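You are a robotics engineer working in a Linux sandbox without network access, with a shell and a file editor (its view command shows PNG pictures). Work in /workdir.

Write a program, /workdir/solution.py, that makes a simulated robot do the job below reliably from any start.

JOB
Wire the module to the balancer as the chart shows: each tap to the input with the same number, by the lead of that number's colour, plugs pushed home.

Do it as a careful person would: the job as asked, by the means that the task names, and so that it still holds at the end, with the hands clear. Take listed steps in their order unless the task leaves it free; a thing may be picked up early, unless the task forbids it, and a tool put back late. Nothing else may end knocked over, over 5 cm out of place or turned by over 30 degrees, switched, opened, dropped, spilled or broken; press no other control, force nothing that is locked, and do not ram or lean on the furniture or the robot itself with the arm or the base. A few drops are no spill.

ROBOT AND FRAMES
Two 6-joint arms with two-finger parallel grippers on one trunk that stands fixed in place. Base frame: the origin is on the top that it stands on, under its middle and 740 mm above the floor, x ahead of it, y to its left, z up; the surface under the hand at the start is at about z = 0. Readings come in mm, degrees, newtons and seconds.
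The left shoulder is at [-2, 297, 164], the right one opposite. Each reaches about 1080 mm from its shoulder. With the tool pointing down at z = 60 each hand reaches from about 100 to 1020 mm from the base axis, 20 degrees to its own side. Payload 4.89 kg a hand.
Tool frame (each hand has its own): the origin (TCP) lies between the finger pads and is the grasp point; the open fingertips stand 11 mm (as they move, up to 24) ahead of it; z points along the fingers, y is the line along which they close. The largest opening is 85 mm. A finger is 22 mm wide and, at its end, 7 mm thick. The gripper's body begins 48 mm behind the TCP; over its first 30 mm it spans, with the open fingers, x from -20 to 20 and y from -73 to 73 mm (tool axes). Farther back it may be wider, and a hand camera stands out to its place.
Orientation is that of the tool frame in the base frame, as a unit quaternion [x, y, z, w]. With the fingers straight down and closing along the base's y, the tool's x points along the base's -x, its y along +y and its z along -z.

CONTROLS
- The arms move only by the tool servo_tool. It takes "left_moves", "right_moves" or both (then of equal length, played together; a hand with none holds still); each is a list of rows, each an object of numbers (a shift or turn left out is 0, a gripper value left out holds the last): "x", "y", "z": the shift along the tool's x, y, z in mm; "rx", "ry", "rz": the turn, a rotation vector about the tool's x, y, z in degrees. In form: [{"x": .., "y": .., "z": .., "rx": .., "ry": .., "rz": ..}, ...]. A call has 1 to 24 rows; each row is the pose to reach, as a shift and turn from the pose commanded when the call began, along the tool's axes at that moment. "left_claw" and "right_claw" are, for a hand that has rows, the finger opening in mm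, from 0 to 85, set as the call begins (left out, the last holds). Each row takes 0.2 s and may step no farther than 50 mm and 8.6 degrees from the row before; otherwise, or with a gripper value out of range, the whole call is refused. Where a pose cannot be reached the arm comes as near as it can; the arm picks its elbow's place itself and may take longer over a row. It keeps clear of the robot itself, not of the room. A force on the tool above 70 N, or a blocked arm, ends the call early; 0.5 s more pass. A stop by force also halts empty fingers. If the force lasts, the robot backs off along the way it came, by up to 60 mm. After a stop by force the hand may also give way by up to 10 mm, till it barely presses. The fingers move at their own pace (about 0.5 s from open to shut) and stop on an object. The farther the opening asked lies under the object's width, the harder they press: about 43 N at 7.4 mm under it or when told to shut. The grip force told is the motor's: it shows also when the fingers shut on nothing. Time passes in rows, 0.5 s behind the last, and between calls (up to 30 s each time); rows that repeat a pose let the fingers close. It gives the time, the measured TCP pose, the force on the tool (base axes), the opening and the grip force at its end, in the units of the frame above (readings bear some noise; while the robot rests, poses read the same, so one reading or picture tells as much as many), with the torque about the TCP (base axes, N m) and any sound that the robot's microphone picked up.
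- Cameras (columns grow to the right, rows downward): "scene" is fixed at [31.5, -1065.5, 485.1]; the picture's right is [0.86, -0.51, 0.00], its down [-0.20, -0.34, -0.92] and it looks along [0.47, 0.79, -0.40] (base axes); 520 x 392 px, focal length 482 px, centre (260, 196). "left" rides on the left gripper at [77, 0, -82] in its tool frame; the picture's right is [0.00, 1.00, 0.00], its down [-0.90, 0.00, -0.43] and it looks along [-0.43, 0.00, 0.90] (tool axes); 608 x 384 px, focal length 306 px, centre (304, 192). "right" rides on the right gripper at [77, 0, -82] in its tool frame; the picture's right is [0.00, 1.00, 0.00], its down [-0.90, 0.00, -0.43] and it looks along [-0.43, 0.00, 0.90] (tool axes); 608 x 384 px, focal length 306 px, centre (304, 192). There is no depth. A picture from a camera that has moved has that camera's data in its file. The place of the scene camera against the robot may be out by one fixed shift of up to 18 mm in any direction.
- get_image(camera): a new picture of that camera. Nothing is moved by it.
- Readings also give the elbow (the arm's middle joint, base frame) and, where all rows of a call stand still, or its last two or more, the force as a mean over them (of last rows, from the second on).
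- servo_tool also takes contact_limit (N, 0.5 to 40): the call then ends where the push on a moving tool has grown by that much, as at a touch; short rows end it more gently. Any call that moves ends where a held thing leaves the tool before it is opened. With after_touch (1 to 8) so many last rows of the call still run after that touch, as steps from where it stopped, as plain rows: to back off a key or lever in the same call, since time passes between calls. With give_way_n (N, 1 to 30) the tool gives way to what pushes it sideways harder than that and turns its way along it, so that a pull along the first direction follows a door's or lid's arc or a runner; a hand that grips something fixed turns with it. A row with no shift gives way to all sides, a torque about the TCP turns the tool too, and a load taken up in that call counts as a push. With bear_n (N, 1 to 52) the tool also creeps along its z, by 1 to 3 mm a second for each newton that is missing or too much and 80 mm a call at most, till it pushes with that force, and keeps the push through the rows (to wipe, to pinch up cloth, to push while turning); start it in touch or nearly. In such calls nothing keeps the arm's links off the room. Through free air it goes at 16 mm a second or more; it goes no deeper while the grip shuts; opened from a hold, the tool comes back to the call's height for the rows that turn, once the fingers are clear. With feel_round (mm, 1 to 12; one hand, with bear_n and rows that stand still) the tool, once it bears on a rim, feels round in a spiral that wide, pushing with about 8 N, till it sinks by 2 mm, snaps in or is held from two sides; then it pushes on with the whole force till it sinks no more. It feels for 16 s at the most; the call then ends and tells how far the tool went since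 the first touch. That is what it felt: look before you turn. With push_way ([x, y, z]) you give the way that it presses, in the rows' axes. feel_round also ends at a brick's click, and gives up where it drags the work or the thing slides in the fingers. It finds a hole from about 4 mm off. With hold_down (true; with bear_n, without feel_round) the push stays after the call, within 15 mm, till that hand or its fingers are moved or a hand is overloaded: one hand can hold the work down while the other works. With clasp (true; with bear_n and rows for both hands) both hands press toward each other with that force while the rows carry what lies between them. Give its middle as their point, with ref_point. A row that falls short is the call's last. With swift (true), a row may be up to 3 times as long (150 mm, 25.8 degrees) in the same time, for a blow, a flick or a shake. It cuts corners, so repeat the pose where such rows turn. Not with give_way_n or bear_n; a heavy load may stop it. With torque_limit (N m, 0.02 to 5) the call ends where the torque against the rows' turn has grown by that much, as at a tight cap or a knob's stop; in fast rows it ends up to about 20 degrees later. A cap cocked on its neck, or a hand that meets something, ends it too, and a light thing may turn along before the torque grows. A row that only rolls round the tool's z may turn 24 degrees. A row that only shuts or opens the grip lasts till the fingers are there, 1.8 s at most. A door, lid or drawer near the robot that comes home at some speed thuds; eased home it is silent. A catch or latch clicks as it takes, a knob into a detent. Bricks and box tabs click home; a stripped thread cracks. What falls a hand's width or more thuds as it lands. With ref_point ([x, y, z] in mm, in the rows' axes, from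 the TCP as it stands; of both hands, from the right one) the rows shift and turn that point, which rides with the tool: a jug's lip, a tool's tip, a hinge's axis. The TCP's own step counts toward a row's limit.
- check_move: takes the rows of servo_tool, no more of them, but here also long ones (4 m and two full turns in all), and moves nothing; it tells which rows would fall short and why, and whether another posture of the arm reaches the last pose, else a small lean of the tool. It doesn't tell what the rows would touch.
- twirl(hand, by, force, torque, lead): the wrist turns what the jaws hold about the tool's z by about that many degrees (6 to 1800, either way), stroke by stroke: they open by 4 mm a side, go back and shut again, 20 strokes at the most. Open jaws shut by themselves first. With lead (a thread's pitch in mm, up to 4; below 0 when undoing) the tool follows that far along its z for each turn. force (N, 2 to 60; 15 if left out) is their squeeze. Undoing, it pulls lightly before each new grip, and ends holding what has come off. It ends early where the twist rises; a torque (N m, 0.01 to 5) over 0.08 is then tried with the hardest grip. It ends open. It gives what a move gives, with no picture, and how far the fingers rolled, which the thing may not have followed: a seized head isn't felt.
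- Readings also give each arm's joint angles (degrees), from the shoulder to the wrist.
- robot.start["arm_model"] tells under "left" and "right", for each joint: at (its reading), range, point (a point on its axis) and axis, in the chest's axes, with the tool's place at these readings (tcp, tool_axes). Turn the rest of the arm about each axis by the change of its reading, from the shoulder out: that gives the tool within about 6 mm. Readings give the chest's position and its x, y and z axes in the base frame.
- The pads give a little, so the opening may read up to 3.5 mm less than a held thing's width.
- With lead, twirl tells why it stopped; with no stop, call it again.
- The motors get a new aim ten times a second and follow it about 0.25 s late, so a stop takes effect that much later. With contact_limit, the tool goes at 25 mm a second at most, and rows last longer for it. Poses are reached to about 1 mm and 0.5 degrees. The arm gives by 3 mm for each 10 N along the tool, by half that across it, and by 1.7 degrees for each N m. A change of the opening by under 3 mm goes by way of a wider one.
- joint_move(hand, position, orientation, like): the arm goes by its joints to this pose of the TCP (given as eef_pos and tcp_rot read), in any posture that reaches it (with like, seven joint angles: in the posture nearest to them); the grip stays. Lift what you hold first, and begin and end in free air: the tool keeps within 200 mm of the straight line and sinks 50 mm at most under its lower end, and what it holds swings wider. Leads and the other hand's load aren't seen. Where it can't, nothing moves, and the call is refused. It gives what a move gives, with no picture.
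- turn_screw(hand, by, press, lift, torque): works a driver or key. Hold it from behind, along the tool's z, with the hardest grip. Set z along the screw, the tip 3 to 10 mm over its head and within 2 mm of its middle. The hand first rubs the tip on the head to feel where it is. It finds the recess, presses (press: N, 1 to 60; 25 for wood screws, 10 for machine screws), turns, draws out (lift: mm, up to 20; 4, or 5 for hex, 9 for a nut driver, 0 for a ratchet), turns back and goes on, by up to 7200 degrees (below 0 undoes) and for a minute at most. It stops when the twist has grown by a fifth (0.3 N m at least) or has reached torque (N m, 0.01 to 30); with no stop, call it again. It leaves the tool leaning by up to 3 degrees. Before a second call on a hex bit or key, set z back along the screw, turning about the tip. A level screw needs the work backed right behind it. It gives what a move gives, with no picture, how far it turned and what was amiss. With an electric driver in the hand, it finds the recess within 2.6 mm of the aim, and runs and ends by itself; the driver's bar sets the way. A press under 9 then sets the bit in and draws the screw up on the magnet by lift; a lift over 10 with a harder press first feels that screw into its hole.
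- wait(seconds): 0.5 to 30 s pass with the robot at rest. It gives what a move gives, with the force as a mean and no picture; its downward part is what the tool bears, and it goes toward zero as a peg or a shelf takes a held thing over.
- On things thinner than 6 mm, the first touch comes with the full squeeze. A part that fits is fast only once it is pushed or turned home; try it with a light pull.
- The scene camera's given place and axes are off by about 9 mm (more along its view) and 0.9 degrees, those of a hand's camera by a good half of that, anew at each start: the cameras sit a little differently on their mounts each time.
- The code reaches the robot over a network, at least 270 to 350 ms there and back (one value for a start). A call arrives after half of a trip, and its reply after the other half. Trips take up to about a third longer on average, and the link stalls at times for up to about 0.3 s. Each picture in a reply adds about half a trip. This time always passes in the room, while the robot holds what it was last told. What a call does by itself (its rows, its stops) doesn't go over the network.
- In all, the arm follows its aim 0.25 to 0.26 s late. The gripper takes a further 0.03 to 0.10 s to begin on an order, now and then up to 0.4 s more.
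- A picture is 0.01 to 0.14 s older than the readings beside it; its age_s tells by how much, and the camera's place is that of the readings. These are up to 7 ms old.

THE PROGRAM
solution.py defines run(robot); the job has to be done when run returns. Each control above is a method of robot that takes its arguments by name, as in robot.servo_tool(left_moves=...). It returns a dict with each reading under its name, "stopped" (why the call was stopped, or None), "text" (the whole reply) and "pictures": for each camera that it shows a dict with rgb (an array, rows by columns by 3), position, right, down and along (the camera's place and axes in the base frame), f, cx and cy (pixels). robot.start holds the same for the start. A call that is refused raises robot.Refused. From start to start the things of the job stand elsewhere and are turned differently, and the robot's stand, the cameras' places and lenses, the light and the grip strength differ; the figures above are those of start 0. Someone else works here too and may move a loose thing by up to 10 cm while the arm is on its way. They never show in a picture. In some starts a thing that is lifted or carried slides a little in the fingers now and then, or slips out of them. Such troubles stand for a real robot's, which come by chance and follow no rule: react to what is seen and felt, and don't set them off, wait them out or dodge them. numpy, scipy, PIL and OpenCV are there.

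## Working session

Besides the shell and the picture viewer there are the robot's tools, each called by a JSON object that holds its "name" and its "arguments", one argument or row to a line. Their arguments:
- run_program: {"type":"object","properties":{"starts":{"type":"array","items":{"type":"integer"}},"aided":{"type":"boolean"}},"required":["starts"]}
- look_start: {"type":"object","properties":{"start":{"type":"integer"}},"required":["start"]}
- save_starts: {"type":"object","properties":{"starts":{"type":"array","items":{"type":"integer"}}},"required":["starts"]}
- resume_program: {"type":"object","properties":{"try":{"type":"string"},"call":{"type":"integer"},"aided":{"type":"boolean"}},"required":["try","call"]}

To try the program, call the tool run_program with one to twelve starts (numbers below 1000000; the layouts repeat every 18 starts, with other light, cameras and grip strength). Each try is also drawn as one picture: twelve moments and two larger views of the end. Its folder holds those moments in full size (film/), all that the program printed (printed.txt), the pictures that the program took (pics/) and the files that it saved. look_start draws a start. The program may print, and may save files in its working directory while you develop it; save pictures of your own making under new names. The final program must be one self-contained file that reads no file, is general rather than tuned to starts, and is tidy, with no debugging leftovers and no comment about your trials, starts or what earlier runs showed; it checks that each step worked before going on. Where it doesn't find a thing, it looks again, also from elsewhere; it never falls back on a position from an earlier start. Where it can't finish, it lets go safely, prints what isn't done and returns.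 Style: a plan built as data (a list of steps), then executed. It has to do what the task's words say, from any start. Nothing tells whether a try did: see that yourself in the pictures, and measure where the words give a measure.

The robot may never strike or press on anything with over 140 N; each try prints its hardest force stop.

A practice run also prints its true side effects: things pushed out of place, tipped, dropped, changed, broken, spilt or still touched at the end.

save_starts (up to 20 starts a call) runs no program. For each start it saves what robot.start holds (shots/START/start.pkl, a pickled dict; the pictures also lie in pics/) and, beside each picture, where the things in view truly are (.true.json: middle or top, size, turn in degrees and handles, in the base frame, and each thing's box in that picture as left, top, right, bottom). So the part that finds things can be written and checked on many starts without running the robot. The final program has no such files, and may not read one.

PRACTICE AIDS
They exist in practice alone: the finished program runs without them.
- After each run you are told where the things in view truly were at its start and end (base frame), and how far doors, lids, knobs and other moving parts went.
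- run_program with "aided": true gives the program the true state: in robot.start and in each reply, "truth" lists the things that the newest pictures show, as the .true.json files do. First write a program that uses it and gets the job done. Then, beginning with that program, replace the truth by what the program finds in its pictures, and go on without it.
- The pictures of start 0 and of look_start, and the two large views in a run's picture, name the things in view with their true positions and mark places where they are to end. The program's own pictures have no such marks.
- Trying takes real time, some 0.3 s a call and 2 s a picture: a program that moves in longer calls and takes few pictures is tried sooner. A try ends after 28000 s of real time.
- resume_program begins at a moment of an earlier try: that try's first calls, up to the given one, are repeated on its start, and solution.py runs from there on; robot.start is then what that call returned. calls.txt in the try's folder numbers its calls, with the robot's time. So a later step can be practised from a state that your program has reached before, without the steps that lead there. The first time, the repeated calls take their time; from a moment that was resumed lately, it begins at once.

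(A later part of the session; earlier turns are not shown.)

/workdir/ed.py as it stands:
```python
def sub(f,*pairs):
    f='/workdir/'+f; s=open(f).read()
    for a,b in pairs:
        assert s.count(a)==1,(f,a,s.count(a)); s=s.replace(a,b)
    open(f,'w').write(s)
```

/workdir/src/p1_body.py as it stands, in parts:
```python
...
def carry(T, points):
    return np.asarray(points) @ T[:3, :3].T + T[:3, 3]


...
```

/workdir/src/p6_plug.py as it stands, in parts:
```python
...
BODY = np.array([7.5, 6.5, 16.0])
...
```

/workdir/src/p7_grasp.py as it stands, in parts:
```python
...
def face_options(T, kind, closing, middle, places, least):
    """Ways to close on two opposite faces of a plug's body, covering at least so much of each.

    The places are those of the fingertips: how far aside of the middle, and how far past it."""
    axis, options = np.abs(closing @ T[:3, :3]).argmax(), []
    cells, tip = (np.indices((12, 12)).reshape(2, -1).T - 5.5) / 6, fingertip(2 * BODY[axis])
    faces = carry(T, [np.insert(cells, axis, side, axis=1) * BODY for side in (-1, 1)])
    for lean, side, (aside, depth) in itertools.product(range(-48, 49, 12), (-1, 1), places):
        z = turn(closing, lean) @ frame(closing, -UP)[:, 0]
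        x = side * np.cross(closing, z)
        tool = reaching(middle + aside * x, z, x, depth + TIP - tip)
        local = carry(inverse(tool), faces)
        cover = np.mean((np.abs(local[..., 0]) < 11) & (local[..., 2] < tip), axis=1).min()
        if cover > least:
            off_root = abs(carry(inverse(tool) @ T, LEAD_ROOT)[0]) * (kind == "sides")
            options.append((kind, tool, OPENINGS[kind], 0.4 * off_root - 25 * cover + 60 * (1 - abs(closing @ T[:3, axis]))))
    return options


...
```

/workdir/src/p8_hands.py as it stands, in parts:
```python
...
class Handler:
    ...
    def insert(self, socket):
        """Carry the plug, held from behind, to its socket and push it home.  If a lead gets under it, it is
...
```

```bash
cd /workdir && cat hooks.py lg.py; for s in 8 9; do echo "=== $s"; cat runs/025_start$s/printed.txt | tail; python3 lg.py 025_start$s 60 400 | cut -c1-220 | tail -50; done
```

```text
import pickle, time, sys
LIMIT = 3600
np.set_printoptions(precision=1, suppress=True, linewidth=200)
LOG = open('log.txt', 'w', buffering=1); STATE = dict(t=0, truth=[], n=0, calls=0, tag='')
def log(*a): print(f"{STATE['t']:.0f}#{STATE['calls']}", *[round(float(x), 2) if isinstance(x, (float, np.floating)) else x for x in a], file=LOG)
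def pack(v, tag):
    d = {k: x for k, x in v.__dict__.items() if k not in ('shares', 'known_depth', 'faces', 'rgb')}; d['png'] = cv2.imencode('.png', v.rgb)[1]; d['tag'] = tag; return d
class Spy:
    def __init__(s, robot): s.robot, s.start, s.Refused = robot, robot.start, robot.Refused
    def __getattr__(s, name):
        def call(**k):
            r = getattr(s.robot, name)(**k); STATE['calls'] += 1; STATE['t'] = r.get('t', STATE['t'])
            if r.get('truth'): STATE['truth'] = r['truth']
            if STATE['t'] > LIMIT: raise TimeoutError
            extra = [l[:230] for l in r['text'].split('\n') if l and not l.startswith(('t:', 'left_', 'right_', 'chest', 'stops so', 'hardest', 'left joints', 'right joints'))]
            if 'out of reach' in r['text']:
                with open('reach.pkl', 'ab') as f: pickle.dump(dict(t=STATE['t'], text=extra, at={h: pose(r[h + '_eef_pos'], Rotation.from_quat(r[h + '_tcp_rot']).as_matrix()) for h in HANDS}, w={h: r[h + '_grip_width'] for h in HANDS}), f)
            if name != 'get_image' and extra:
                h = 'left' if 'left_moves' in k else 'right'
                log('   .', h[0], np.array(r[h + '_eef_pos']), 'F', r[h + '_wrist_force'], 'w', r[h + '_grip_width'], *[e.replace('the force on the tool changed by as much as was asked', 'LIMIT').split('; the commanded')[0] for e in extra])
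            return r
        return call
def true_near(T, colour):
    c = carry(T, [0, 0, 9]); tr = STATE['truth']; tr = tr if isinstance(tr, list) else tr.get('things', [])
    P = [np.array(x['centre']) for x in tr if x['name'].startswith(colour + ' plug')]
    P = [p - c for p in P if distance(p, c) < 25]
    return ('true-est', P[0]) if P else ()
_look = Bench.look
def look(self, hand, T=None):
    v = _look(self, hand, T); v.n = STATE['n']; STATE['n'] += 1
    with open(f'view{v.n:03d}.pkl', 'wb') as f: pickle.dump(dict(pack(v, STATE['tag']), rows=dict(self.rows), t=STATE['t']), f)
    return v
Bench.look = look
_fit_held = fit_held
def fit_held(views, colour, tool, grip, kind):
    g, q = _fit_held(views, colour, tool, grip, kind)
    log('  held', colour, kind, [v.n for v in views], 'q', q, 'tip moved', carry(g, [0, 0, 34]) - carry(grip, [0, 0, 34]), 'deg', angle_between(g, grip), *true_near(tool @ g, colour))
    with open('fits.pkl', 'ab') as f: pickle.dump(dict(what='held', views=[v.n for v in views], colour=colour, tool=tool, grip=grip, kind=kind, T=tool @ g, q=q), f)
    return g, q
_fit_plug = fit_plug
def fit_plug(views, colour, point, things, strips, holes):
    fit = _fit_plug(views, colour, point, things, strips, holes)
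    log('  fit', colour, [v.n for v in views], fit.T[:3, 3], 'q', fit.quality, 'lead', fit.lead, 'pin z', fit.T[2, 2], 'boot z', fit.T[2, 0], 'root', min(s.gap(carry(fit.T, LEAD_ROOT)) for s in strips), *true_near(fit.T, colour))
    with open('fits.pkl', 'ab') as f: pickle.dump(dict(what='fit', views=[v.n for v in views], colour=colour, point=point, T=fit.T, q=fit.quality), f)
    return fit
_furnish = Bench.furnish
def furnish(self):
    _furnish(self); pickle.dump(dict(rows=self.rows, chart=self.chart, mounts=self.rig.mount, mat=self.rig.mat), open('bench.pkl', 'wb'))
Bench.furnish = furnish
def traced(cls, name, show=lambda *a: ()):
    f = getattr(cls, name)
    def g(self, *a):
        STATE['tag'] = name; log(name, *show(self, *a))
        try: return f(self, *a)
        except Trouble as t: log('  TROUBLE in', name, ':', t); raise
    setattr(cls, name, g)
traced(Job, 'locate', lambda s, l: ('=====', l.colour, [k.box for k in s.open_sockets(l)], 'stuck', l.stuck, 'pinched', l.pinched)); traced(Job, 'connect'); traced(Job, 'free')
traced(Job, 'study', lambda s, l, p: (p,))
traced(Handler, 'seize', lambda s, g, T, c, co, a: (g.kind, g.hand, 'merit', g.merit, 'open', g.opening, 'slant', np.degrees(np.arccos(-g.T[2, 2])), 'wound', int(co.bend), int(wrapped(heading(T) - co.start)), 'anchor', a))
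traced(Handler, 'brush'); traced(Handler, 'lift'); traced(Handler, 'work_free', lambda s, k, w: (w, s.rig.opening[s.hold.hand]))
traced(Handler, 'receive', lambda s, k, g: (s.plug()[:3, 3],)); traced(Handler, 'tow', lambda s, p, side: (p,)); traced(Bench, 'find_module_again')
_shut = Handler.shut
def shut(self, hand, kind): r = _shut(self, hand, kind); r or log('  shut', hand, kind, self.rig.opening[hand]); return r
Handler.shut = shut
_follow = Bench.keep_to_rings
def follow_module(self, views):
    old = self.rows['module'].copy(); r = _follow(self, views); d = (self.rows['module'] - old) * [1, 1, 57.3]
    if not r or np.abs(d).max() > 1: log('  module', r, d)
    return r
Bench.keep_to_rings = follow_module
_label = Bench.label_seen
def label_seen(self, view):
    r = _label(self, view); log('  label', view.n, None if r is None else (r - self.rows['module']) * [1, 1, 57.3]); return r
Bench.label_seen = label_seen
_travel = Rig.travel
def travel(self, hand, goal, claw=None):
    try: return _travel(self, hand, goal, claw)
    except NoWay:
        if hand in self.loads or self.loads:
            log('  noway', hand, goal[:3, 3], 'from', self.aim[hand][:3, 3])
            with open('noway.pkl', 'ab') as f: pickle.dump(dict(t=STATE['t'], hand=hand, goal=goal, claw=claw, aim=dict(self.aim), opening=dict(self.opening), loads={h: tuple(l) for h, l in self.loads.items()}), f)
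        raise
Rig.travel = travel
traced(Handler, 'hand_over'); traced(Handler, 'insert', lambda s, k: (k,)); traced(Handler, 'put_down', lambda s, p, o: (p,)); traced(Handler, 'give_up')
_press = Handler.press
def press(self, k): r = _press(self, k); log('press', k, r, 'HIGH' if r > HOME_WITHIN else 'MISSING' if r < -3.5 else ''); return r
Handler.press = press
_push = Handler.push_in
def push_in(self, home): n = self.rig.times_heard('snap'); _push(self, home); log('  pushed', self.height(home), 'snap', self.rig.times_heard('snap') - n, 'F', self.rig.force[self.hold.hand][2], 'boot', int(heading(home)), 'winding', int(self.hold.winding(self.rig.at[self.hold.hand])[0]), 'view', self.bench.look(self.hold.hand).n if self.height(home) > HOME_WITHIN else '')
_gauge = Handler.gauge
def gauge(self, k, home): g = self.hold.grip; r = _gauge(self, k, home); log('  gauge', r, (self.hold.grip - g)[2, 3]); return r
Handler.gauge = gauge
_slacken = Handler.slacken
def slacken(self, lowest): h = self.hold.hand; F = self.rig.force[h]; _slacken(self, lowest); log('  slack from', F, 'to', self.rig.force[h], 'at', self.rig.at[h][:3, 3], 'w', self.rig.opening[h], 'view', self.bench.look(h).n)
Handler.slacken = slacken
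_set_on = Handler.set_on
def set_on(self, strip):
    h = self.hold.hand; log('set_on left over', self.mounting(h, self.rig.aim[h], self.plug(), strip)[1]); self.bench.look(h); go = self.let_go
    def let_go(w): log('  mounted', carry(inverse(strip.T), self.plug()[:3, 3]), 'F', self.rig.force[h], 'w', self.rig.opening[h], 'view', self.bench.look(h).n); go(w)
    self.let_go = let_go
    try: return _set_on(self, strip)
    finally: del self.let_go
Handler.set_on = set_on
_up = Handler.comes_up
def comes_up(self, f): r = _up(self, f); log('  comes up', r, 'w', self.rig.opening[self.hold.hand]); return r
Handler.comes_up = comes_up
Handler.push_in = push_in
_run = run
def run(robot):
    try: _run(Spy(robot))
    except TimeoutError: print('dev time limit')
    finally: import resource; log('cpu', time.process_time(), 'MB', resource.getrusage(0).ru_maxrss // 1000)
def print(*a, file=None, _print=print, **k):
    if file is None:
        log('PRINT', *a)
        if not a[0].startswith('wire lead'): _print(*a)
    else: _print(*a, file=file, **k)
import sys,re,glob
f=glob.glob(f'/workdir/runs/*{sys.argv[1]}/log.txt')[0]; a,b=(int(sys.argv[2]),int(sys.argv[3])) if len(sys.argv)>3 else (0,1e9)
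last=""
for l in open(f):
    m=re.match(r'(\d+)#',l)
    if not m or not a<=int(m[1])<=b or 'TROUBLE in connect' in l and '-c' not in sys.argv and last==l.split(' : ')[-1]: continue
    last=l.split(' : ')[-1]
    l=re.sub(r'\s+',' ',l).replace('[ ','[').replace(' ]',']').replace('Socket(box=','').replace('number=','').replace('stopped in row','row').replace(' (left hand)','').replace(' (right hand)','').replace('TROUBLE in','!!').replace('tip moved','tip').replace('true-est','te').replace('anchor None','').replace("'",'')
    l=re.sub(r'(?<![\d.])(-?\d{2,})\.\d*',r'\1',l)
    print(l[:200])
=== 8
60#33 study [515 317 20] 
70#39 fit black [16, 17, 18] [516 317 16] q 0.72 lead 0.02 pin z 0.05 boot z -0.08 root -1.91 
80#41 fit black [16, 17, 18, 19] [517 317 16] q 0.74 lead 0.02 pin z 0.05 boot z -0.18 root -1.33 
86#43 fit black [16, 17, 18, 19, 20] [516 317 16] q 0.77 lead 0.03 pin z 0.06 boot z -0.04 root -1.81 
86#43 free 
86#43 seize ends left merit -3.61 open 40 slant 48 wound -5 -9 anchor [259 300 40] 
100#49 shut left ends 2.5 
104#51 !! seize : the fingers shut to 2.5 mm 
104#51 !! free : the fingers shut to 2.5 mm 
104#51 PRINT wire lead: the fingers shut to 2.5 mm 
104#51 locate ===== black [module, balancer] stuck None pinched [516 317 16] 
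111#55 study [516 317 16] 
124#62 fit black [23, 24, 25] [516 316 19] q 0.69 lead 0.06 pin z -0.25 boot z -0.3 root -0.95 
124#62 free 
124#62 seize ends left merit -2.4 open 40 slant 27 wound -11 -20 anchor [259 300 40] 
138#67 shut left ends 1.9 
141#69 !! seize : the fingers shut to 1.9 mm 
141#69 !! free : the fingers shut to 1.9 mm 
141#69 PRINT wire lead: the fingers shut to 1.9 mm 
141#69 locate ===== black [module, balancer] stuck None pinched [516 316 19] 
146#73 study [516 316 19] 
158#80 fit black [28, 29, 30] [516 316 20] q 0.69 lead 0.05 pin z -0.27 boot z -0.21 root -1.33 
158#80 free 
158#80 seize ends right merit -4.4 open 40 slant 14 wound -10 -15 anchor [259 300 40] 
177#88 shut right ends 2.2 
180#90 !! seize : the fingers shut to 2.2 mm 
180#90 !! free : the fingers shut to 2.2 mm 
180#90 PRINT wire lead: the fingers shut to 2.2 mm 
180#90 locate ===== black [module, balancer] stuck None pinched [516 316 20] 
189#96 study [516 316 20] 
198#102 fit black [33, 34, 35] [516 317 19] q 0.72 lead 0.01 pin z -0.23 boot z -0.08 root -2.07 
206#104 fit black [33, 34, 35, 36] [516 317 19] q 0.77 lead 0.01 pin z -0.26 boot z -0.12 root -2.19 
215#106 fit black [33, 34, 35, 36, 37] [516 317 19] q 0.8 lead 0.04 pin z -0.22 boot z -0.2 root -1.33 
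215#106 free 
215#106 seize ends right merit -4.68 open 40 slant 0.0 wound -9 -15 anchor [259 300 40] 
236#113 shut right ends 2.5 
240#115 !! seize : the fingers shut to 2.5 mm 
240#115 !! free : the fingers shut to 2.5 mm 
240#115 PRINT wire lead: the fingers shut to 2.5 mm 
240#115 RESULT black NOT freed 
248#118 cpu 68 MB 217 
=== 9
62#39 fit blue [16, 17, 18] [509 -426 12] q 0.93 lead 0.05 pin z -0.1 boot z 0.3 root -7.16 
62#39 free 
62#39 seize ends right merit 8.89 open 40 slant 48 wound 65 -50 anchor [259 -443 40] 
73#44 . r [533 -442 32] F [-0.6, -0.4, 0.3] w 40 row 5: LIMIT 
76#46 !! seize : the fingers met something on the way in 
76#46 !! free : the fingers met something on the way in 
76#46 PRINT wire lead: the fingers met something on the way in 
76#46 locate ===== blue [module, balancer] stuck None pinched [509 -426 12] 
81#50 study [509 -426 12] 
92#57 fit blue [21, 22, 23] [509 -425 13] q 0.9 lead 0.01 pin z 0.47 boot z 0.11 root -5.01 
97#59 fit blue [21, 22, 23, 24] [509 -425 13] q 0.89 lead 0.03 pin z 0.46 boot z 0.1 root -5.15 
97#59 free 
97#59 seize ends right merit 7.06 open 40 slant 35 wound 3 3 anchor [259 -443 40] 
114#67 . r [529 -426 43] F [1.4, -0.2, 2.0] w 39 row 5: LIMIT 
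116#69 !! seize : the fingers met something on the way in 
116#69 !! free : the fingers met something on the way in 
116#69 PRINT wire lead: the fingers met something on the way in 
116#69 locate ===== blue [module, balancer] stuck None pinched [509 -425 13] 
121#73 study [509 -425 13] 
132#80 fit blue [27, 28, 29] [509 -425 12] q 0.9 lead 0.01 pin z 0.42 boot z -0.9 root 6.79 
135#82 fit blue [27, 28, 29, 30] [509 -425 12] q 0.9 lead 0.03 pin z 0.41 boot z 0.06 root -6.91 
135#82 free 
135#82 seize ends right merit 10 open 40 slant 24 wound 4 -1 anchor [259 -443 40] 
148#87 . r [522 -426 45] F [0.0, 0.6, 2.7] w 40 row 4: LIMIT 
150#89 !! seize : the fingers met something on the way in 
150#89 !! free : the fingers met something on the way in 
150#89 PRINT wire lead: the fingers met something on the way in 
150#89 locate ===== blue [module, balancer] stuck None pinched [509 -425 12] 
156#93 study [509 -425 12] 
167#100 fit blue [33, 34, 35] [509 -425 12] q 0.91 lead 0.01 pin z 0.42 boot z -0.9 root 7.15 
173#102 fit blue [33, 34, 35, 36] [509 -425 12] q 0.91 lead 0.03 pin z 0.41 boot z 0.1 root -6.2 
173#102 free 
173#102 seize ends right merit 8.06 open 40 slant 33 wound 3 2 anchor [259 -443 40] 
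188#107 . r [528 -426 42] F [0.5, 0.2, 3.7] w 40 row 5: LIMIT 
191#109 !! seize : the fingers met something on the way in 
191#109 !! free : the fingers met something on the way in 
191#109 PRINT wire lead: the fingers met something on the way in 
191#109 RESULT blue NOT freed 
196#112 cpu 56 MB 209 
```

```bash
cd /workdir && python3 - <<'E'
from ed import sub
sub('src/p7_grasp.py', ("""    faces = carry(T, [np.insert(cells, axis, side, axis=1) * BODY for side in (-1, 1)])
""", """    faces = carry(T, [np.insert(cells, axis, side, axis=1) * BODY for side in (-1, 1)])
    middle = middle + closing * ((T[:3, 3] - middle) @ closing)
"""))
E
python3 build.py hooks.py e10.py && cat t33.py && timeout 500 python3 t33.py 2>&1 | tail -40
```

```text
from dv import *
import time,sys
S=pickle.load(open('snags.pkl','rb'))
if len(S)<15:
  for name,k in (('024_start2',[21,26,46]),('024_start5',[22,52,84]),('024_start9',[23,28,33]),('024_start3',[21,54,74]),('024_start8',[30,35]),('024_start1',[45])):
    r=Run(name)
    for n in k:
        f=[f for f in r.fits if f['what']=='fit' and f['views'][0]==n][-1]; V=[r.view(m) for m in f['views']]
        S.append((name,f['colour'],f['T'],*clutter(V,f['T'],f['colour'],60),dict(r.b.rows),f['views']))
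  pickle.dump(S,open('snags.pkl','wb'))
for name,colour,T,points,own,rows,ns in S:
    r=Run(name); r.b.rows=rows; r.b.furnish(); rig=r.rig; t=time.time()
    job=Job.__new__(Job); job.rig,job.bench=rig,r.b; H=job.handler=Handler(rig,r.b)
    strip=job.strip_beside(T[:3,3]); T=min((T @ roll for roll in LOOK_ALIKE_TURNS[:4]), key=lambda T: max(strip.gap(carry(T, LEAD_ROOT)), 5)); g=job.freeing_grasp(Lead(0,colour),T,strip,points,own); L=inverse(strip.T)@T
    print(name[1:],colour,ns[0],np.round(L[:3,3]),'boot %.1f pin %.1f'%(T[2,0],T[2,2]),end=' ')
    if g:
        c=carry(inverse(g.T)@T,[0,0,0]); path,left=H.mounting(g.hand,g.T,T,strip) if g.kind=='ends' else (H.squaring(g.hand,g.T,T,strip),0)
        body=np.mgrid[-1:1.1:0.25,-1:1.1:0.25,-1:1.1:1].reshape(3,-1).T*BODY; body=np.vstack([body,PIN_POINTS])
        P=[S_@inverse(g.T)@T for S_ in path]; E=inverse(strip.T)@P[-1]
        print(g.kind,g.hand[0],round(g.merit),'z',np.round(g.T[:3,2],1),'at %.0f %.0f'%(c[0],c[2]),'left %.0f'%left,'body gap %.1f'%min(min(strip.gap(carry(p,body)).min(),carry(p,body)[:,2].min()) for p in P),'end',np.round(E[:3,3]),'%.1f'%E[2,0],'%.1f'%path[-1][1,1],'%.1fs'%(time.time()-t))
    else: print('none')
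17_start1 green 14 [-34.   6.   3.] boot 0.3 pin -0.4 ends r -9 z [ 0.4 -0.3 -0.9] at -5 22 left 22 body gap 0.8 end [-24.   5.  23.] -0.8 1.0 1.8s
17_start37 green 14 [-35.   6.   3.] boot 0.2 pin -0.4 ends r -8 z [ 0.4 -0.3 -0.9] at -5 22 left 17 body gap 0.6 end [-22.   5.  24.] -0.9 1.0 2.3s
17_start2 yellow 14 [-32.   9.  -2.] boot 0.3 pin 0.1 ends l 10 z [ 0.  -0.1 -1. ] at 14 16 left 46 body gap -0.6 end [-32.  10.  15.] -0.5 -1.0 0.8s
17_start38 yellow 14 [-33.   9.  -2.] boot 0.3 pin 0.1 ends l 10 z [ 0.  -0.1 -1. ] at 14 16 left 44 body gap 0.1 end [-31.  10.  15.] -0.5 -1.0 0.7s
17_start3 white 14 [-30. -47.  -2.] boot 0.4 pin 0.1 ends r -3 z [ 0.4  0.1 -0.9] at -4 25 left 16 body gap -1.1 end [-25. -47.  22.] -0.9 1.0 1.3s
17_start3 yellow 40 [-34.  31.  -1.] boot 0.2 pin 0.3 ends r -3 z [-0.1 -0.3 -1. ] at -14 20 left 33 body gap -2.6 end [-28.  31.  17.] -0.7 1.0 0.5s
17_start21 white 14 [-31. -47.  -2.] boot 0.4 pin 0.1 ends r -4 z [ 0.4  0.1 -0.9] at -4 25 left 8 body gap -0.8 end [-22. -47.  23.] -0.9 1.0 1.1s
17_start21 yellow 40 [-34.  31.  -1.] boot 0.2 pin 0.3 ends r -11 z [-0.1 -0.3 -1. ] at -14 20 left 23 body gap -2.8 end [-26.  30.  19.] -0.8 1.0 0.6s
17_start5 white 15 [-32. -33.  -1.] boot 0.2 pin 0.1 ends l -9 z [ 0.2 -0.1 -1. ] at 14 20 left 16 body gap -0.4 end [-24. -34.  22.] -0.9 -1.0 0.7s
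17_start23 white 14 [-32. -33.  -1.] boot 0.2 pin 0.1 ends l -8 z [ 0.2 -0.1 -1. ] at 14 20 left 17 body gap -0.2 end [-24. -34.  22.] -0.9 -1.0 0.6s
17_start9 blue 14 [ 30. -46.  -1.] boot 0.3 pin -0.1 ends r -4 z [-0.6  0.1 -0.8] at 0 25 left 23 body gap -0.6 end [ 23. -46.  21.] -0.8 1.0 1.0s
17_start45 blue 14 [ 30. -46.   0.] boot 0.3 pin -0.1 ends r -4 z [-0.6  0.1 -0.8] at 0 25 left 22 body gap -0.5 end [ 23. -46.  21.] -0.8 1.0 1.2s
15_start8 black 155 [36. 38.  8.] boot -0.0 pin -0.3 ends l 11 z [-0.2  0.3 -0.9] at 14 16 left 8 body gap 1.8 end [21. 40. 24.] -0.9 1.0 3.4s
15_start12 green 145 [-32.  79.   3.] boot 0.2 pin -0.0 ends r -3 z [-0.4  0.1 -0.9] at -0 25 left 49 body gap 3.2 end [-31.  79.  15.] -0.4 0.9 1.1s
24_start2 yellow 21 [-33.   9.   0.] boot 0.1 pin -0.1 ends r 11 z [-0.4  0.  -0.9] at -14 16 left 46 body gap 0.1 end [-30.   9.  17.] -0.5 1.0 0.5s
24_start2 yellow 26 [-32.   9.   1.] boot 0.1 pin -0.2 ends r 12 z [-0.2  0.2 -1. ] at -14 16 left 30 body gap -0.5 end [-26.  10.  21.] -0.7 1.0 0.9s
24_start2 yellow 46 [-32.   8.   3.] boot 0.2 pin -0.4 ends r 9 z [-0.2  0.1 -1. ] at -13 17 left 31 body gap -0.7 end [-25.   9.  21.] -0.7 1.0 1.0s
24_start5 white 22 [-33. -31.   0.] boot 0.2 pin 0.3 ends r -18 z [ 0.1 -0.4 -0.9] at -7 25 left 16 body gap -0.9 end [-25. -32.  21.] -0.9 1.0 0.5s
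24_start5 white 52 [-33. -31.   0.] boot 0.1 pin 0.4 ends r -19 z [ 0.1 -0.4 -0.9] at -7 25 left 8 body gap -1.5 end [-23. -33.  22.] -0.9 1.0 0.5s
24_start5 white 84 [-33. -31.   8.] boot -0.2 pin 0.4 ends r -15 z [-0.1 -0.4 -0.9] at -14 16 left -0 body gap -1.8 end [-21. -34.  24.] -1.0 1.0 1.0s
24_start9 blue 23 [ 32. -44.  13.] boot -0.3 pin -0.2 ends r 11 z [-0.4  0.2 -0.9] at -0 25 left -0 body gap 2.4 end [ 18. -44.  24.] -1.0 1.0 2.6s
24_start9 blue 28 [ 18. -39.  23.] boot -0.8 pin 0.1 sides r 13 z [-0.6 -0.2 -0.8] at -4 20 left 0 body gap 1.4 end [ 25. -53.  28.] -1.0 1.0 2.5s
24_start9 blue 33 [ 17. -39.  23.] boot -0.9 pin 0.1 sides r 14 z [-0.5 -0.1 -0.9] at -4 18 left 0 body gap 0.7 end [ 27. -51.  26.] -1.0 1.0 2.9s
24_start3 white 21 [-27. -47.  16.] boot -0.7 pin 0.2 sides l 15 z [ 0.7 -0.  -0.7] at -4 16 left 0 body gap -2.2 end [-27. -38.  22.] -1.0 -1.0 5.1s
24_start3 white 54 [-30. -42.  21.] boot -0.4 pin -0.3 ends r 11 z [-0.  -0.2 -1. ] at 0 22 left -0 body gap 1.7 end [-17. -45.  29.] -1.0 1.0 3.4s
24_start3 yellow 74 [-34.  32.  -0.] boot 0.3 pin 0.3 ends r 10 z [-0.1 -0.3 -1. ] at -14 20 left 29 body gap -2.7 end [-27.  31.  18.] -0.7 1.0 0.5s
24_start8 black 30 [37. 38.  9.] boot -0.2 pin -0.3 ends r 5 z [ 0.  0. -1.] at -4 20 left -0 body gap 1.0 end [20. 41. 25.] -1.0 -1.0 3.2s
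24_start8 black 35 [28. 35. 28.] boot -0.7 pin -0.7 sides l 23 z [-0.2  0.1 -1. ] at -0 10 left 0 body gap 4.7 end [28. 35. 29.] -0.7 -0.9 3.7s
24_start1 green 45 [-36.   1.   6.] boot 0.2 pin -0.5 ends r 0 z [ 0.2 -0.  -1. ] at -6 17 left 16 body gap 1.8 end [-21.   2.  24.] -0.9 1.0 3.1s
```

```bash
cd /workdir && for s in 1 2 3 5 12; do echo "=== $s"; python3 lg.py 025_start$s 50 500 | grep -vE "PRINT|locate|study|!! free" | cut -c1-150 | tail -24; done
```

```text
=== 1
70#39 fit green [16, 17, 18] [395 -323 15] q 0.91 lead 0.07 pin z -0.42 boot z 0.25 root -4.17 
70#39 free 
70#39 seize ends right merit -7.99 open 40 slant 12 wound 42 -160  
82#44 . r [384 -308 36] F [-1.0, 0.0, 2.5] w 39 row 5: LIMIT 
85#46 !! seize : the fingers met something on the way in 
102#57 fit green [21, 22, 23] [393 -326 15] q 0.89 lead 0.09 pin z -0.44 boot z 0.3 root -2.38 
102#57 free 
102#57 seize ends left merit -11 open 40 slant 48 wound 42 -158  
122#65 . l [376 -310 28] F [-0.5, -0.3, 1.4] w 40 row 1: LIMIT 
123#66 shut left ends 1.6 
126#68 !! seize : the fingers shut to 1.6 mm 
148#80 fit green [26, 27, 28] [396 -332 8.9] q 0.89 lead 0.07 pin z -0.01 boot z 0.36 root -1.99 
148#80 free 
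148#80 seize ends left merit -4.23 open 40 slant 36 wound -106 13  
169#87 . l [376 -319 32] F [-0.4, -0.7, 1.5] w 39 row 5: LIMIT 
171#88 shut left ends 1.3 
175#90 !! seize : the fingers shut to 1.3 mm 
195#102 fit green [31, 32, 33] [395 -334 9.4] q 0.85 lead 0.06 pin z 0.17 boot z 0.31 root -0.45 
195#102 free 
195#102 seize ends right merit -2.2 open 40 slant 15 wound -104 14  
209#109 . r [384 -328 42] F [-0.4, -0.1, 3.1] w 39 row 5: LIMIT 
212#111 !! seize : the fingers met something on the way in 
212#111 RESULT green NOT freed 
221#116 cpu 44 MB 201 
=== 2
73#40 fit yellow [16, 17, 18] [228 -470 9.8] q 0.88 lead 0.04 pin z 0.14 boot z 0.23 root -6.38 
73#40 free 
73#40 seize ends right merit 10 open 40 slant 25 wound 1 -8  
86#44 . r [230 -482 44] F [-0.3, 1.0, -0.1] w 41 row 2: LIMIT 
88#46 !! seize : the fingers met something on the way in 
105#57 fit yellow [21, 22, 23] [228 -470 9.1] q 0.87 lead 0.04 pin z 0.14 boot z 0.25 root -6.37 
105#57 free 
105#57 seize ends right merit 10 open 40 slant 25 wound 1 -9  
116#62 . r [230 -482 44] F [1.0, -0.1, 1.7] w 40 row 3: LIMIT 
118#64 !! seize : the fingers met something on the way in 
137#76 fit yellow [26, 27, 28] [228 -470 9.1] q 0.88 lead 0.06 pin z 0.18 boot z 0.2 root -6.61 
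137#76 free 
137#76 seize ends left merit 5.34 open 40 slant 10 wound 0 -7  
155#83 . l [224 -481 43] F [0.0, 0.2, 1.0] w 40 row 5: LIMIT 
158#85 !! seize : the fingers met something on the way in 
179#97 fit yellow [31, 32, 33] [228 -470 9.6] q 0.87 lead 0.04 pin z 0.18 boot z 0.25 root -6.16 
179#97 free 
179#97 seize ends left merit 0.87 open 40 slant 10 wound 1 -10  
199#105 . l [216 -482 42] F [-0.1, -0.6, 1.2] w 40 row 4: LIMIT 
202#107 !! seize : the fingers met something on the way in 
202#107 RESULT yellow NOT freed 
213#111 cpu 42 MB 203 
=== 3
221#117 fit yellow [36, 37, 38, 39, 40] [225 -249 11] q 0.61 lead 0.02 pin z 0.3 boot z 0.22 root 0.06 
221#117 free 
221#117 seize ends right merit -1.77 open 40 slant 29 wound -18 -11  
238#122 . r [208 -250 41] F [-0.2, 0.4, 1.0] w 40 row 5: LIMIT 
240#124 !! seize : the fingers met something on the way in 
276#135 fit yellow [43, 44, 45] [225 -249 11] q 0.61 lead 0.03 pin z 0.28 boot z 0.23 root 0.23 
276#135 free 
276#135 seize ends right merit -1.73 open 40 slant 28 wound -18 -11  
294#140 . r [208 -250 41] F [-2.0, 0.2, 1.0] w 40 row 5: LIMIT 
296#141 shut right ends 2.5 
299#143 !! seize : the fingers shut to 2.5 mm 
332#154 fit yellow [48, 49, 50] [225 -249 11] q 0.65 lead 0.04 pin z 0.31 boot z 0.2 root 0.13 
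332#154 free 
332#154 seize ends right merit -1.69 open 40 slant 18 wound -18 -9  
349#159 . r [211 -249 44] F [0.6, 0.4, 2.7] w 40 row 3: LIMIT 
352#161 !! seize : the fingers met something on the way in 
395#172 fit yellow [53, 54, 55] [225 -249 11] q 0.61 lead 0.04 pin z 0.32 boot z 0.22 root 0.35 
395#172 free 
395#172 seize ends right merit -1.81 open 40 slant 29 wound -18 -11  
440#179 . r [208 -250 41] F [-2.1, 1.2, 1.9] w 40 row 5: LIMIT 
442#180 shut right ends 2.2 
445#182 !! seize : the fingers shut to 2.2 mm 
445#182 RESULT yellow NOT freed 
450#185 cpu 183 MB 219 
=== 5
96#49 seize ends left merit 1.76 open 40 slant 13 wound -19 -10 anchor [429 -251 40] 
109#53 . l [163 -274 41] F [-0.1, -0.3, 3.4] w 40 row 5: LIMIT 
111#54 shut left ends 0.0 
114#56 !! seize : the fingers shut to 0.0 mm 
147#73 fit white [23, 24, 25] [177 -262 11] q 0.67 lead 0.03 pin z 0.22 boot z 0.23 root -2.78 
147#73 free 
147#73 seize ends left merit -12 open 40 slant 12 wound -20 -9 anchor [429 -251 40] 
158#76 . l [167 -270 43] F [-0.3, 0.2, 2.9] w 40 row 5: LIMIT 
159#77 shut left ends 2.4 
162#79 !! seize : the fingers shut to 2.4 mm 
196#95 fit white [28, 29, 30] [177 -262 11] q 0.66 lead 0.03 pin z 0.3 boot z 0.16 root -2.98 
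196#95 free 
196#95 seize ends left merit -4.93 open 40 slant 21 wound -21 -6 anchor [429 -251 40] 
206#99 . l [156 -264 41] F [-0.8, 0.5, 0.7] w 40 row 5: LIMIT 
208#101 !! seize : the fingers met something on the way in 
247#117 fit white [33, 34, 35] [177 -262 11] q 0.65 lead 0.02 pin z 0.25 boot z 0.19 root -2.9 
260#121 fit white [33, 34, 35, 36] [177 -262 11] q 0.63 lead 0.03 pin z 0.26 boot z 0.22 root -2.78 
260#121 free 
260#121 seize ends left merit -5.07 open 40 slant 28 wound -21 -9 anchor [429 -251 40] 
276#125 . l [156 -266 40] F [-0.7, -0.9, 0.1] w 40 row 5: LIMIT 
277#126 shut left ends 2.1 
280#128 !! seize : the fingers shut to 2.1 mm 
280#128 RESULT white NOT freed 
288#132 cpu 58 MB 211 
=== 12
103#62 fit green [22, 23, 24, 25] [446 1.3 14] q 0.86 lead 0.01 pin z -0.02 boot z 0.24 root -3.4 
109#64 fit green [22, 23, 24, 25, 26] [446 1. 14] q 0.91 lead 0.04 pin z 0.01 boot z 0.36 root -3.35 
109#64 free 
109#64 seize ends right merit -3.08 open 40 slant 24 wound 7 -179  
121#67 . r [461 12 42] F [0.2, -1.0, 2.3] w 40 row 5: LIMIT 
122#68 shut right ends 1.9 
126#70 !! seize : the fingers shut to 1.9 mm 
144#81 fit green [29, 30, 31] [447 2.4 13] q 0.87 lead 0.02 pin z 0.09 boot z 0.36 root -3.07 
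147#83 fit green [29, 30, 31, 32] [447 2.3 13] q 0.92 lead 0.02 pin z 0.1 boot z 0.95 root 15 
152#85 fit green [29, 30, 31, 32, 33] [447 2.3 13] q 0.91 lead 0.04 pin z 0.11 boot z 0.36 root -3.2 
152#85 free 
152#85 seize ends left merit -2.25 open 40 slant 13 wound 9 176  
164#90 . l [458 8.2 44] F [0.0, -0.4, 1.4] w 40 row 5: LIMIT 
165#91 shut left ends 5.7 
169#93 !! seize : the fingers shut to 5.7 mm 
191#106 fit green [36, 37, 38] [446 0.6 14] q 0.81 lead 0.04 pin z -0.04 boot z 0.45 root -1.87 
191#106 free 
191#106 seize ends right merit -8.83 open 40 slant 36 wound 10 -175  
206#111 . r [464 10 40] F [1.6, -0.6, 0.5] w 39 row 5: LIMIT 
207#112 . r [462 9.6 43] F [-0.2, -2.4, 2.6] w 2.4 row 1: the force on the tool passed its limit at 70 N (the readings are from after the stop) 
207#112 shut right ends 2.4 
211#114 !! seize : the fingers shut to 2.4 mm 
211#114 RESULT green NOT freed 
217#117 cpu 56 MB 217 
```

```bash
cd /workdir && sed -i "s/'left %.0f'%left,/'y %.1f fingergap %.1f'%(c[1], hand_gap(carry(inverse(g.T)@T,body),g.opening).min()),'left %.0f'%left,/" t33.py && timeout 500 python3 t33.py 2>&1 | awk '{print $1,$2,$3}' > /dev/null; timeout 500 python3 t33.py 2>&1 | sed -E 's/\[[^]]*\]//g' | cut -c1-110
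```

```text
17_start1 green 14  boot 0.3 pin -0.4 ends r -9 z  at -5 22 y -0.0 fingergap 2.7 left 22 body gap 0.8 end  -0.
17_start37 green 14  boot 0.2 pin -0.4 ends r -8 z  at -5 22 y -0.0 fingergap 2.7 left 17 body gap 0.6 end  -0
17_start2 yellow 14  boot 0.3 pin 0.1 ends l 10 z  at 14 16 y -0.0 fingergap 3.0 left 46 body gap -0.6 end  -0
17_start38 yellow 14  boot 0.3 pin 0.1 ends l 10 z  at 14 16 y -0.0 fingergap 3.0 left 44 body gap 0.1 end  -0
17_start3 white 14  boot 0.4 pin 0.1 ends r -3 z  at -4 25 y -0.0 fingergap 3.2 left 16 body gap -1.1 end  -0.
17_start3 yellow 40  boot 0.2 pin 0.3 ends r -3 z  at -14 20 y 0.0 fingergap 3.0 left 33 body gap -2.6 end  -0
17_start21 white 14  boot 0.4 pin 0.1 ends r -4 z  at -4 25 y -0.0 fingergap 3.2 left 8 body gap -0.8 end  -0.
17_start21 yellow 40  boot 0.2 pin 0.3 ends r -11 z  at -14 20 y 0.0 fingergap 3.0 left 23 body gap -2.8 end  
17_start5 white 15  boot 0.2 pin 0.1 ends l -9 z  at 14 20 y -0.0 fingergap 3.0 left 16 body gap -0.4 end  -0.
17_start23 white 14  boot 0.2 pin 0.1 ends l -8 z  at 14 20 y -0.0 fingergap 3.0 left 17 body gap -0.2 end  -0
17_start9 blue 14  boot 0.3 pin -0.1 ends r -4 z  at 0 25 y 0.0 fingergap 3.2 left 23 body gap -0.6 end  -0.8 
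17_start45 blue 14  boot 0.3 pin -0.1 ends r -4 z  at 0 25 y 0.0 fingergap 3.2 left 22 body gap -0.5 end  -0.8
15_start8 black 155  boot -0.0 pin -0.3 ends l 11 z  at 14 16 y 0.0 fingergap 3.0 left 8 body gap 1.8 end  -0.
15_start12 green 145  boot 0.2 pin -0.0 ends r -3 z  at -0 25 y -0.0 fingergap 3.2 left 49 body gap 3.2 end  -
24_start2 yellow 21  boot 0.1 pin -0.1 ends r 11 z  at -14 16 y 0.0 fingergap 3.0 left 46 body gap 0.1 end  -0
24_start2 yellow 26  boot 0.1 pin -0.2 ends r 12 z  at -14 16 y 0.0 fingergap 3.0 left 30 body gap -0.5 end  -
24_start2 yellow 46  boot 0.2 pin -0.4 ends r 9 z  at -13 17 y 0.0 fingergap 2.9 left 31 body gap -0.7 end  -0
24_start5 white 22  boot 0.2 pin 0.3 ends r -18 z  at -7 25 y 0.0 fingergap 3.2 left 16 body gap -0.9 end  -0.
24_start5 white 52  boot 0.1 pin 0.4 ends r -19 z  at -7 25 y 0.0 fingergap 3.2 left 8 body gap -1.5 end  -0.9
24_start5 white 84  boot -0.2 pin 0.4 ends r -15 z  at -14 16 y 0.0 fingergap 3.0 left -0 body gap -1.8 end  -
24_start9 blue 23  boot -0.3 pin -0.2 ends r 11 z  at -0 25 y 0.0 fingergap 3.2 left -0 body gap 2.4 end  -1.0
24_start9 blue 28  boot -0.8 pin 0.1 sides r 13 z  at -4 20 y 0.0 fingergap 4.5 left 0 body gap 1.4 end  -1.0 
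24_start9 blue 33  boot -0.9 pin 0.1 sides r 14 z  at -4 18 y 0.0 fingergap 4.5 left 0 body gap 0.7 end  -1.0 
24_start3 white 21  boot -0.7 pin 0.2 sides l 15 z  at -4 16 y 0.0 fingergap 4.5 left 0 body gap -2.2 end  -1.
24_start3 white 54  boot -0.4 pin -0.3 ends r 11 z  at 0 22 y -0.0 fingergap 2.8 left -0 body gap 1.7 end  -1.
24_start3 yellow 74  boot 0.3 pin 0.3 ends r 10 z  at -14 20 y 0.0 fingergap 3.0 left 29 body gap -2.7 end  -0
24_start8 black 30  boot -0.2 pin -0.3 ends r 5 z  at -4 20 y -0.0 fingergap 2.3 left -0 body gap 1.0 end  -1.
24_start8 black 35  boot -0.7 pin -0.7 sides l 23 z  at -0 10 y -0.0 fingergap 4.5 left 0 body gap 4.7 end  -0
24_start1 green 45  boot 0.2 pin -0.5 ends r 0 z  at -6 17 y -0.0 fingergap 2.0 left 16 body gap 1.8 end  -0.9
```

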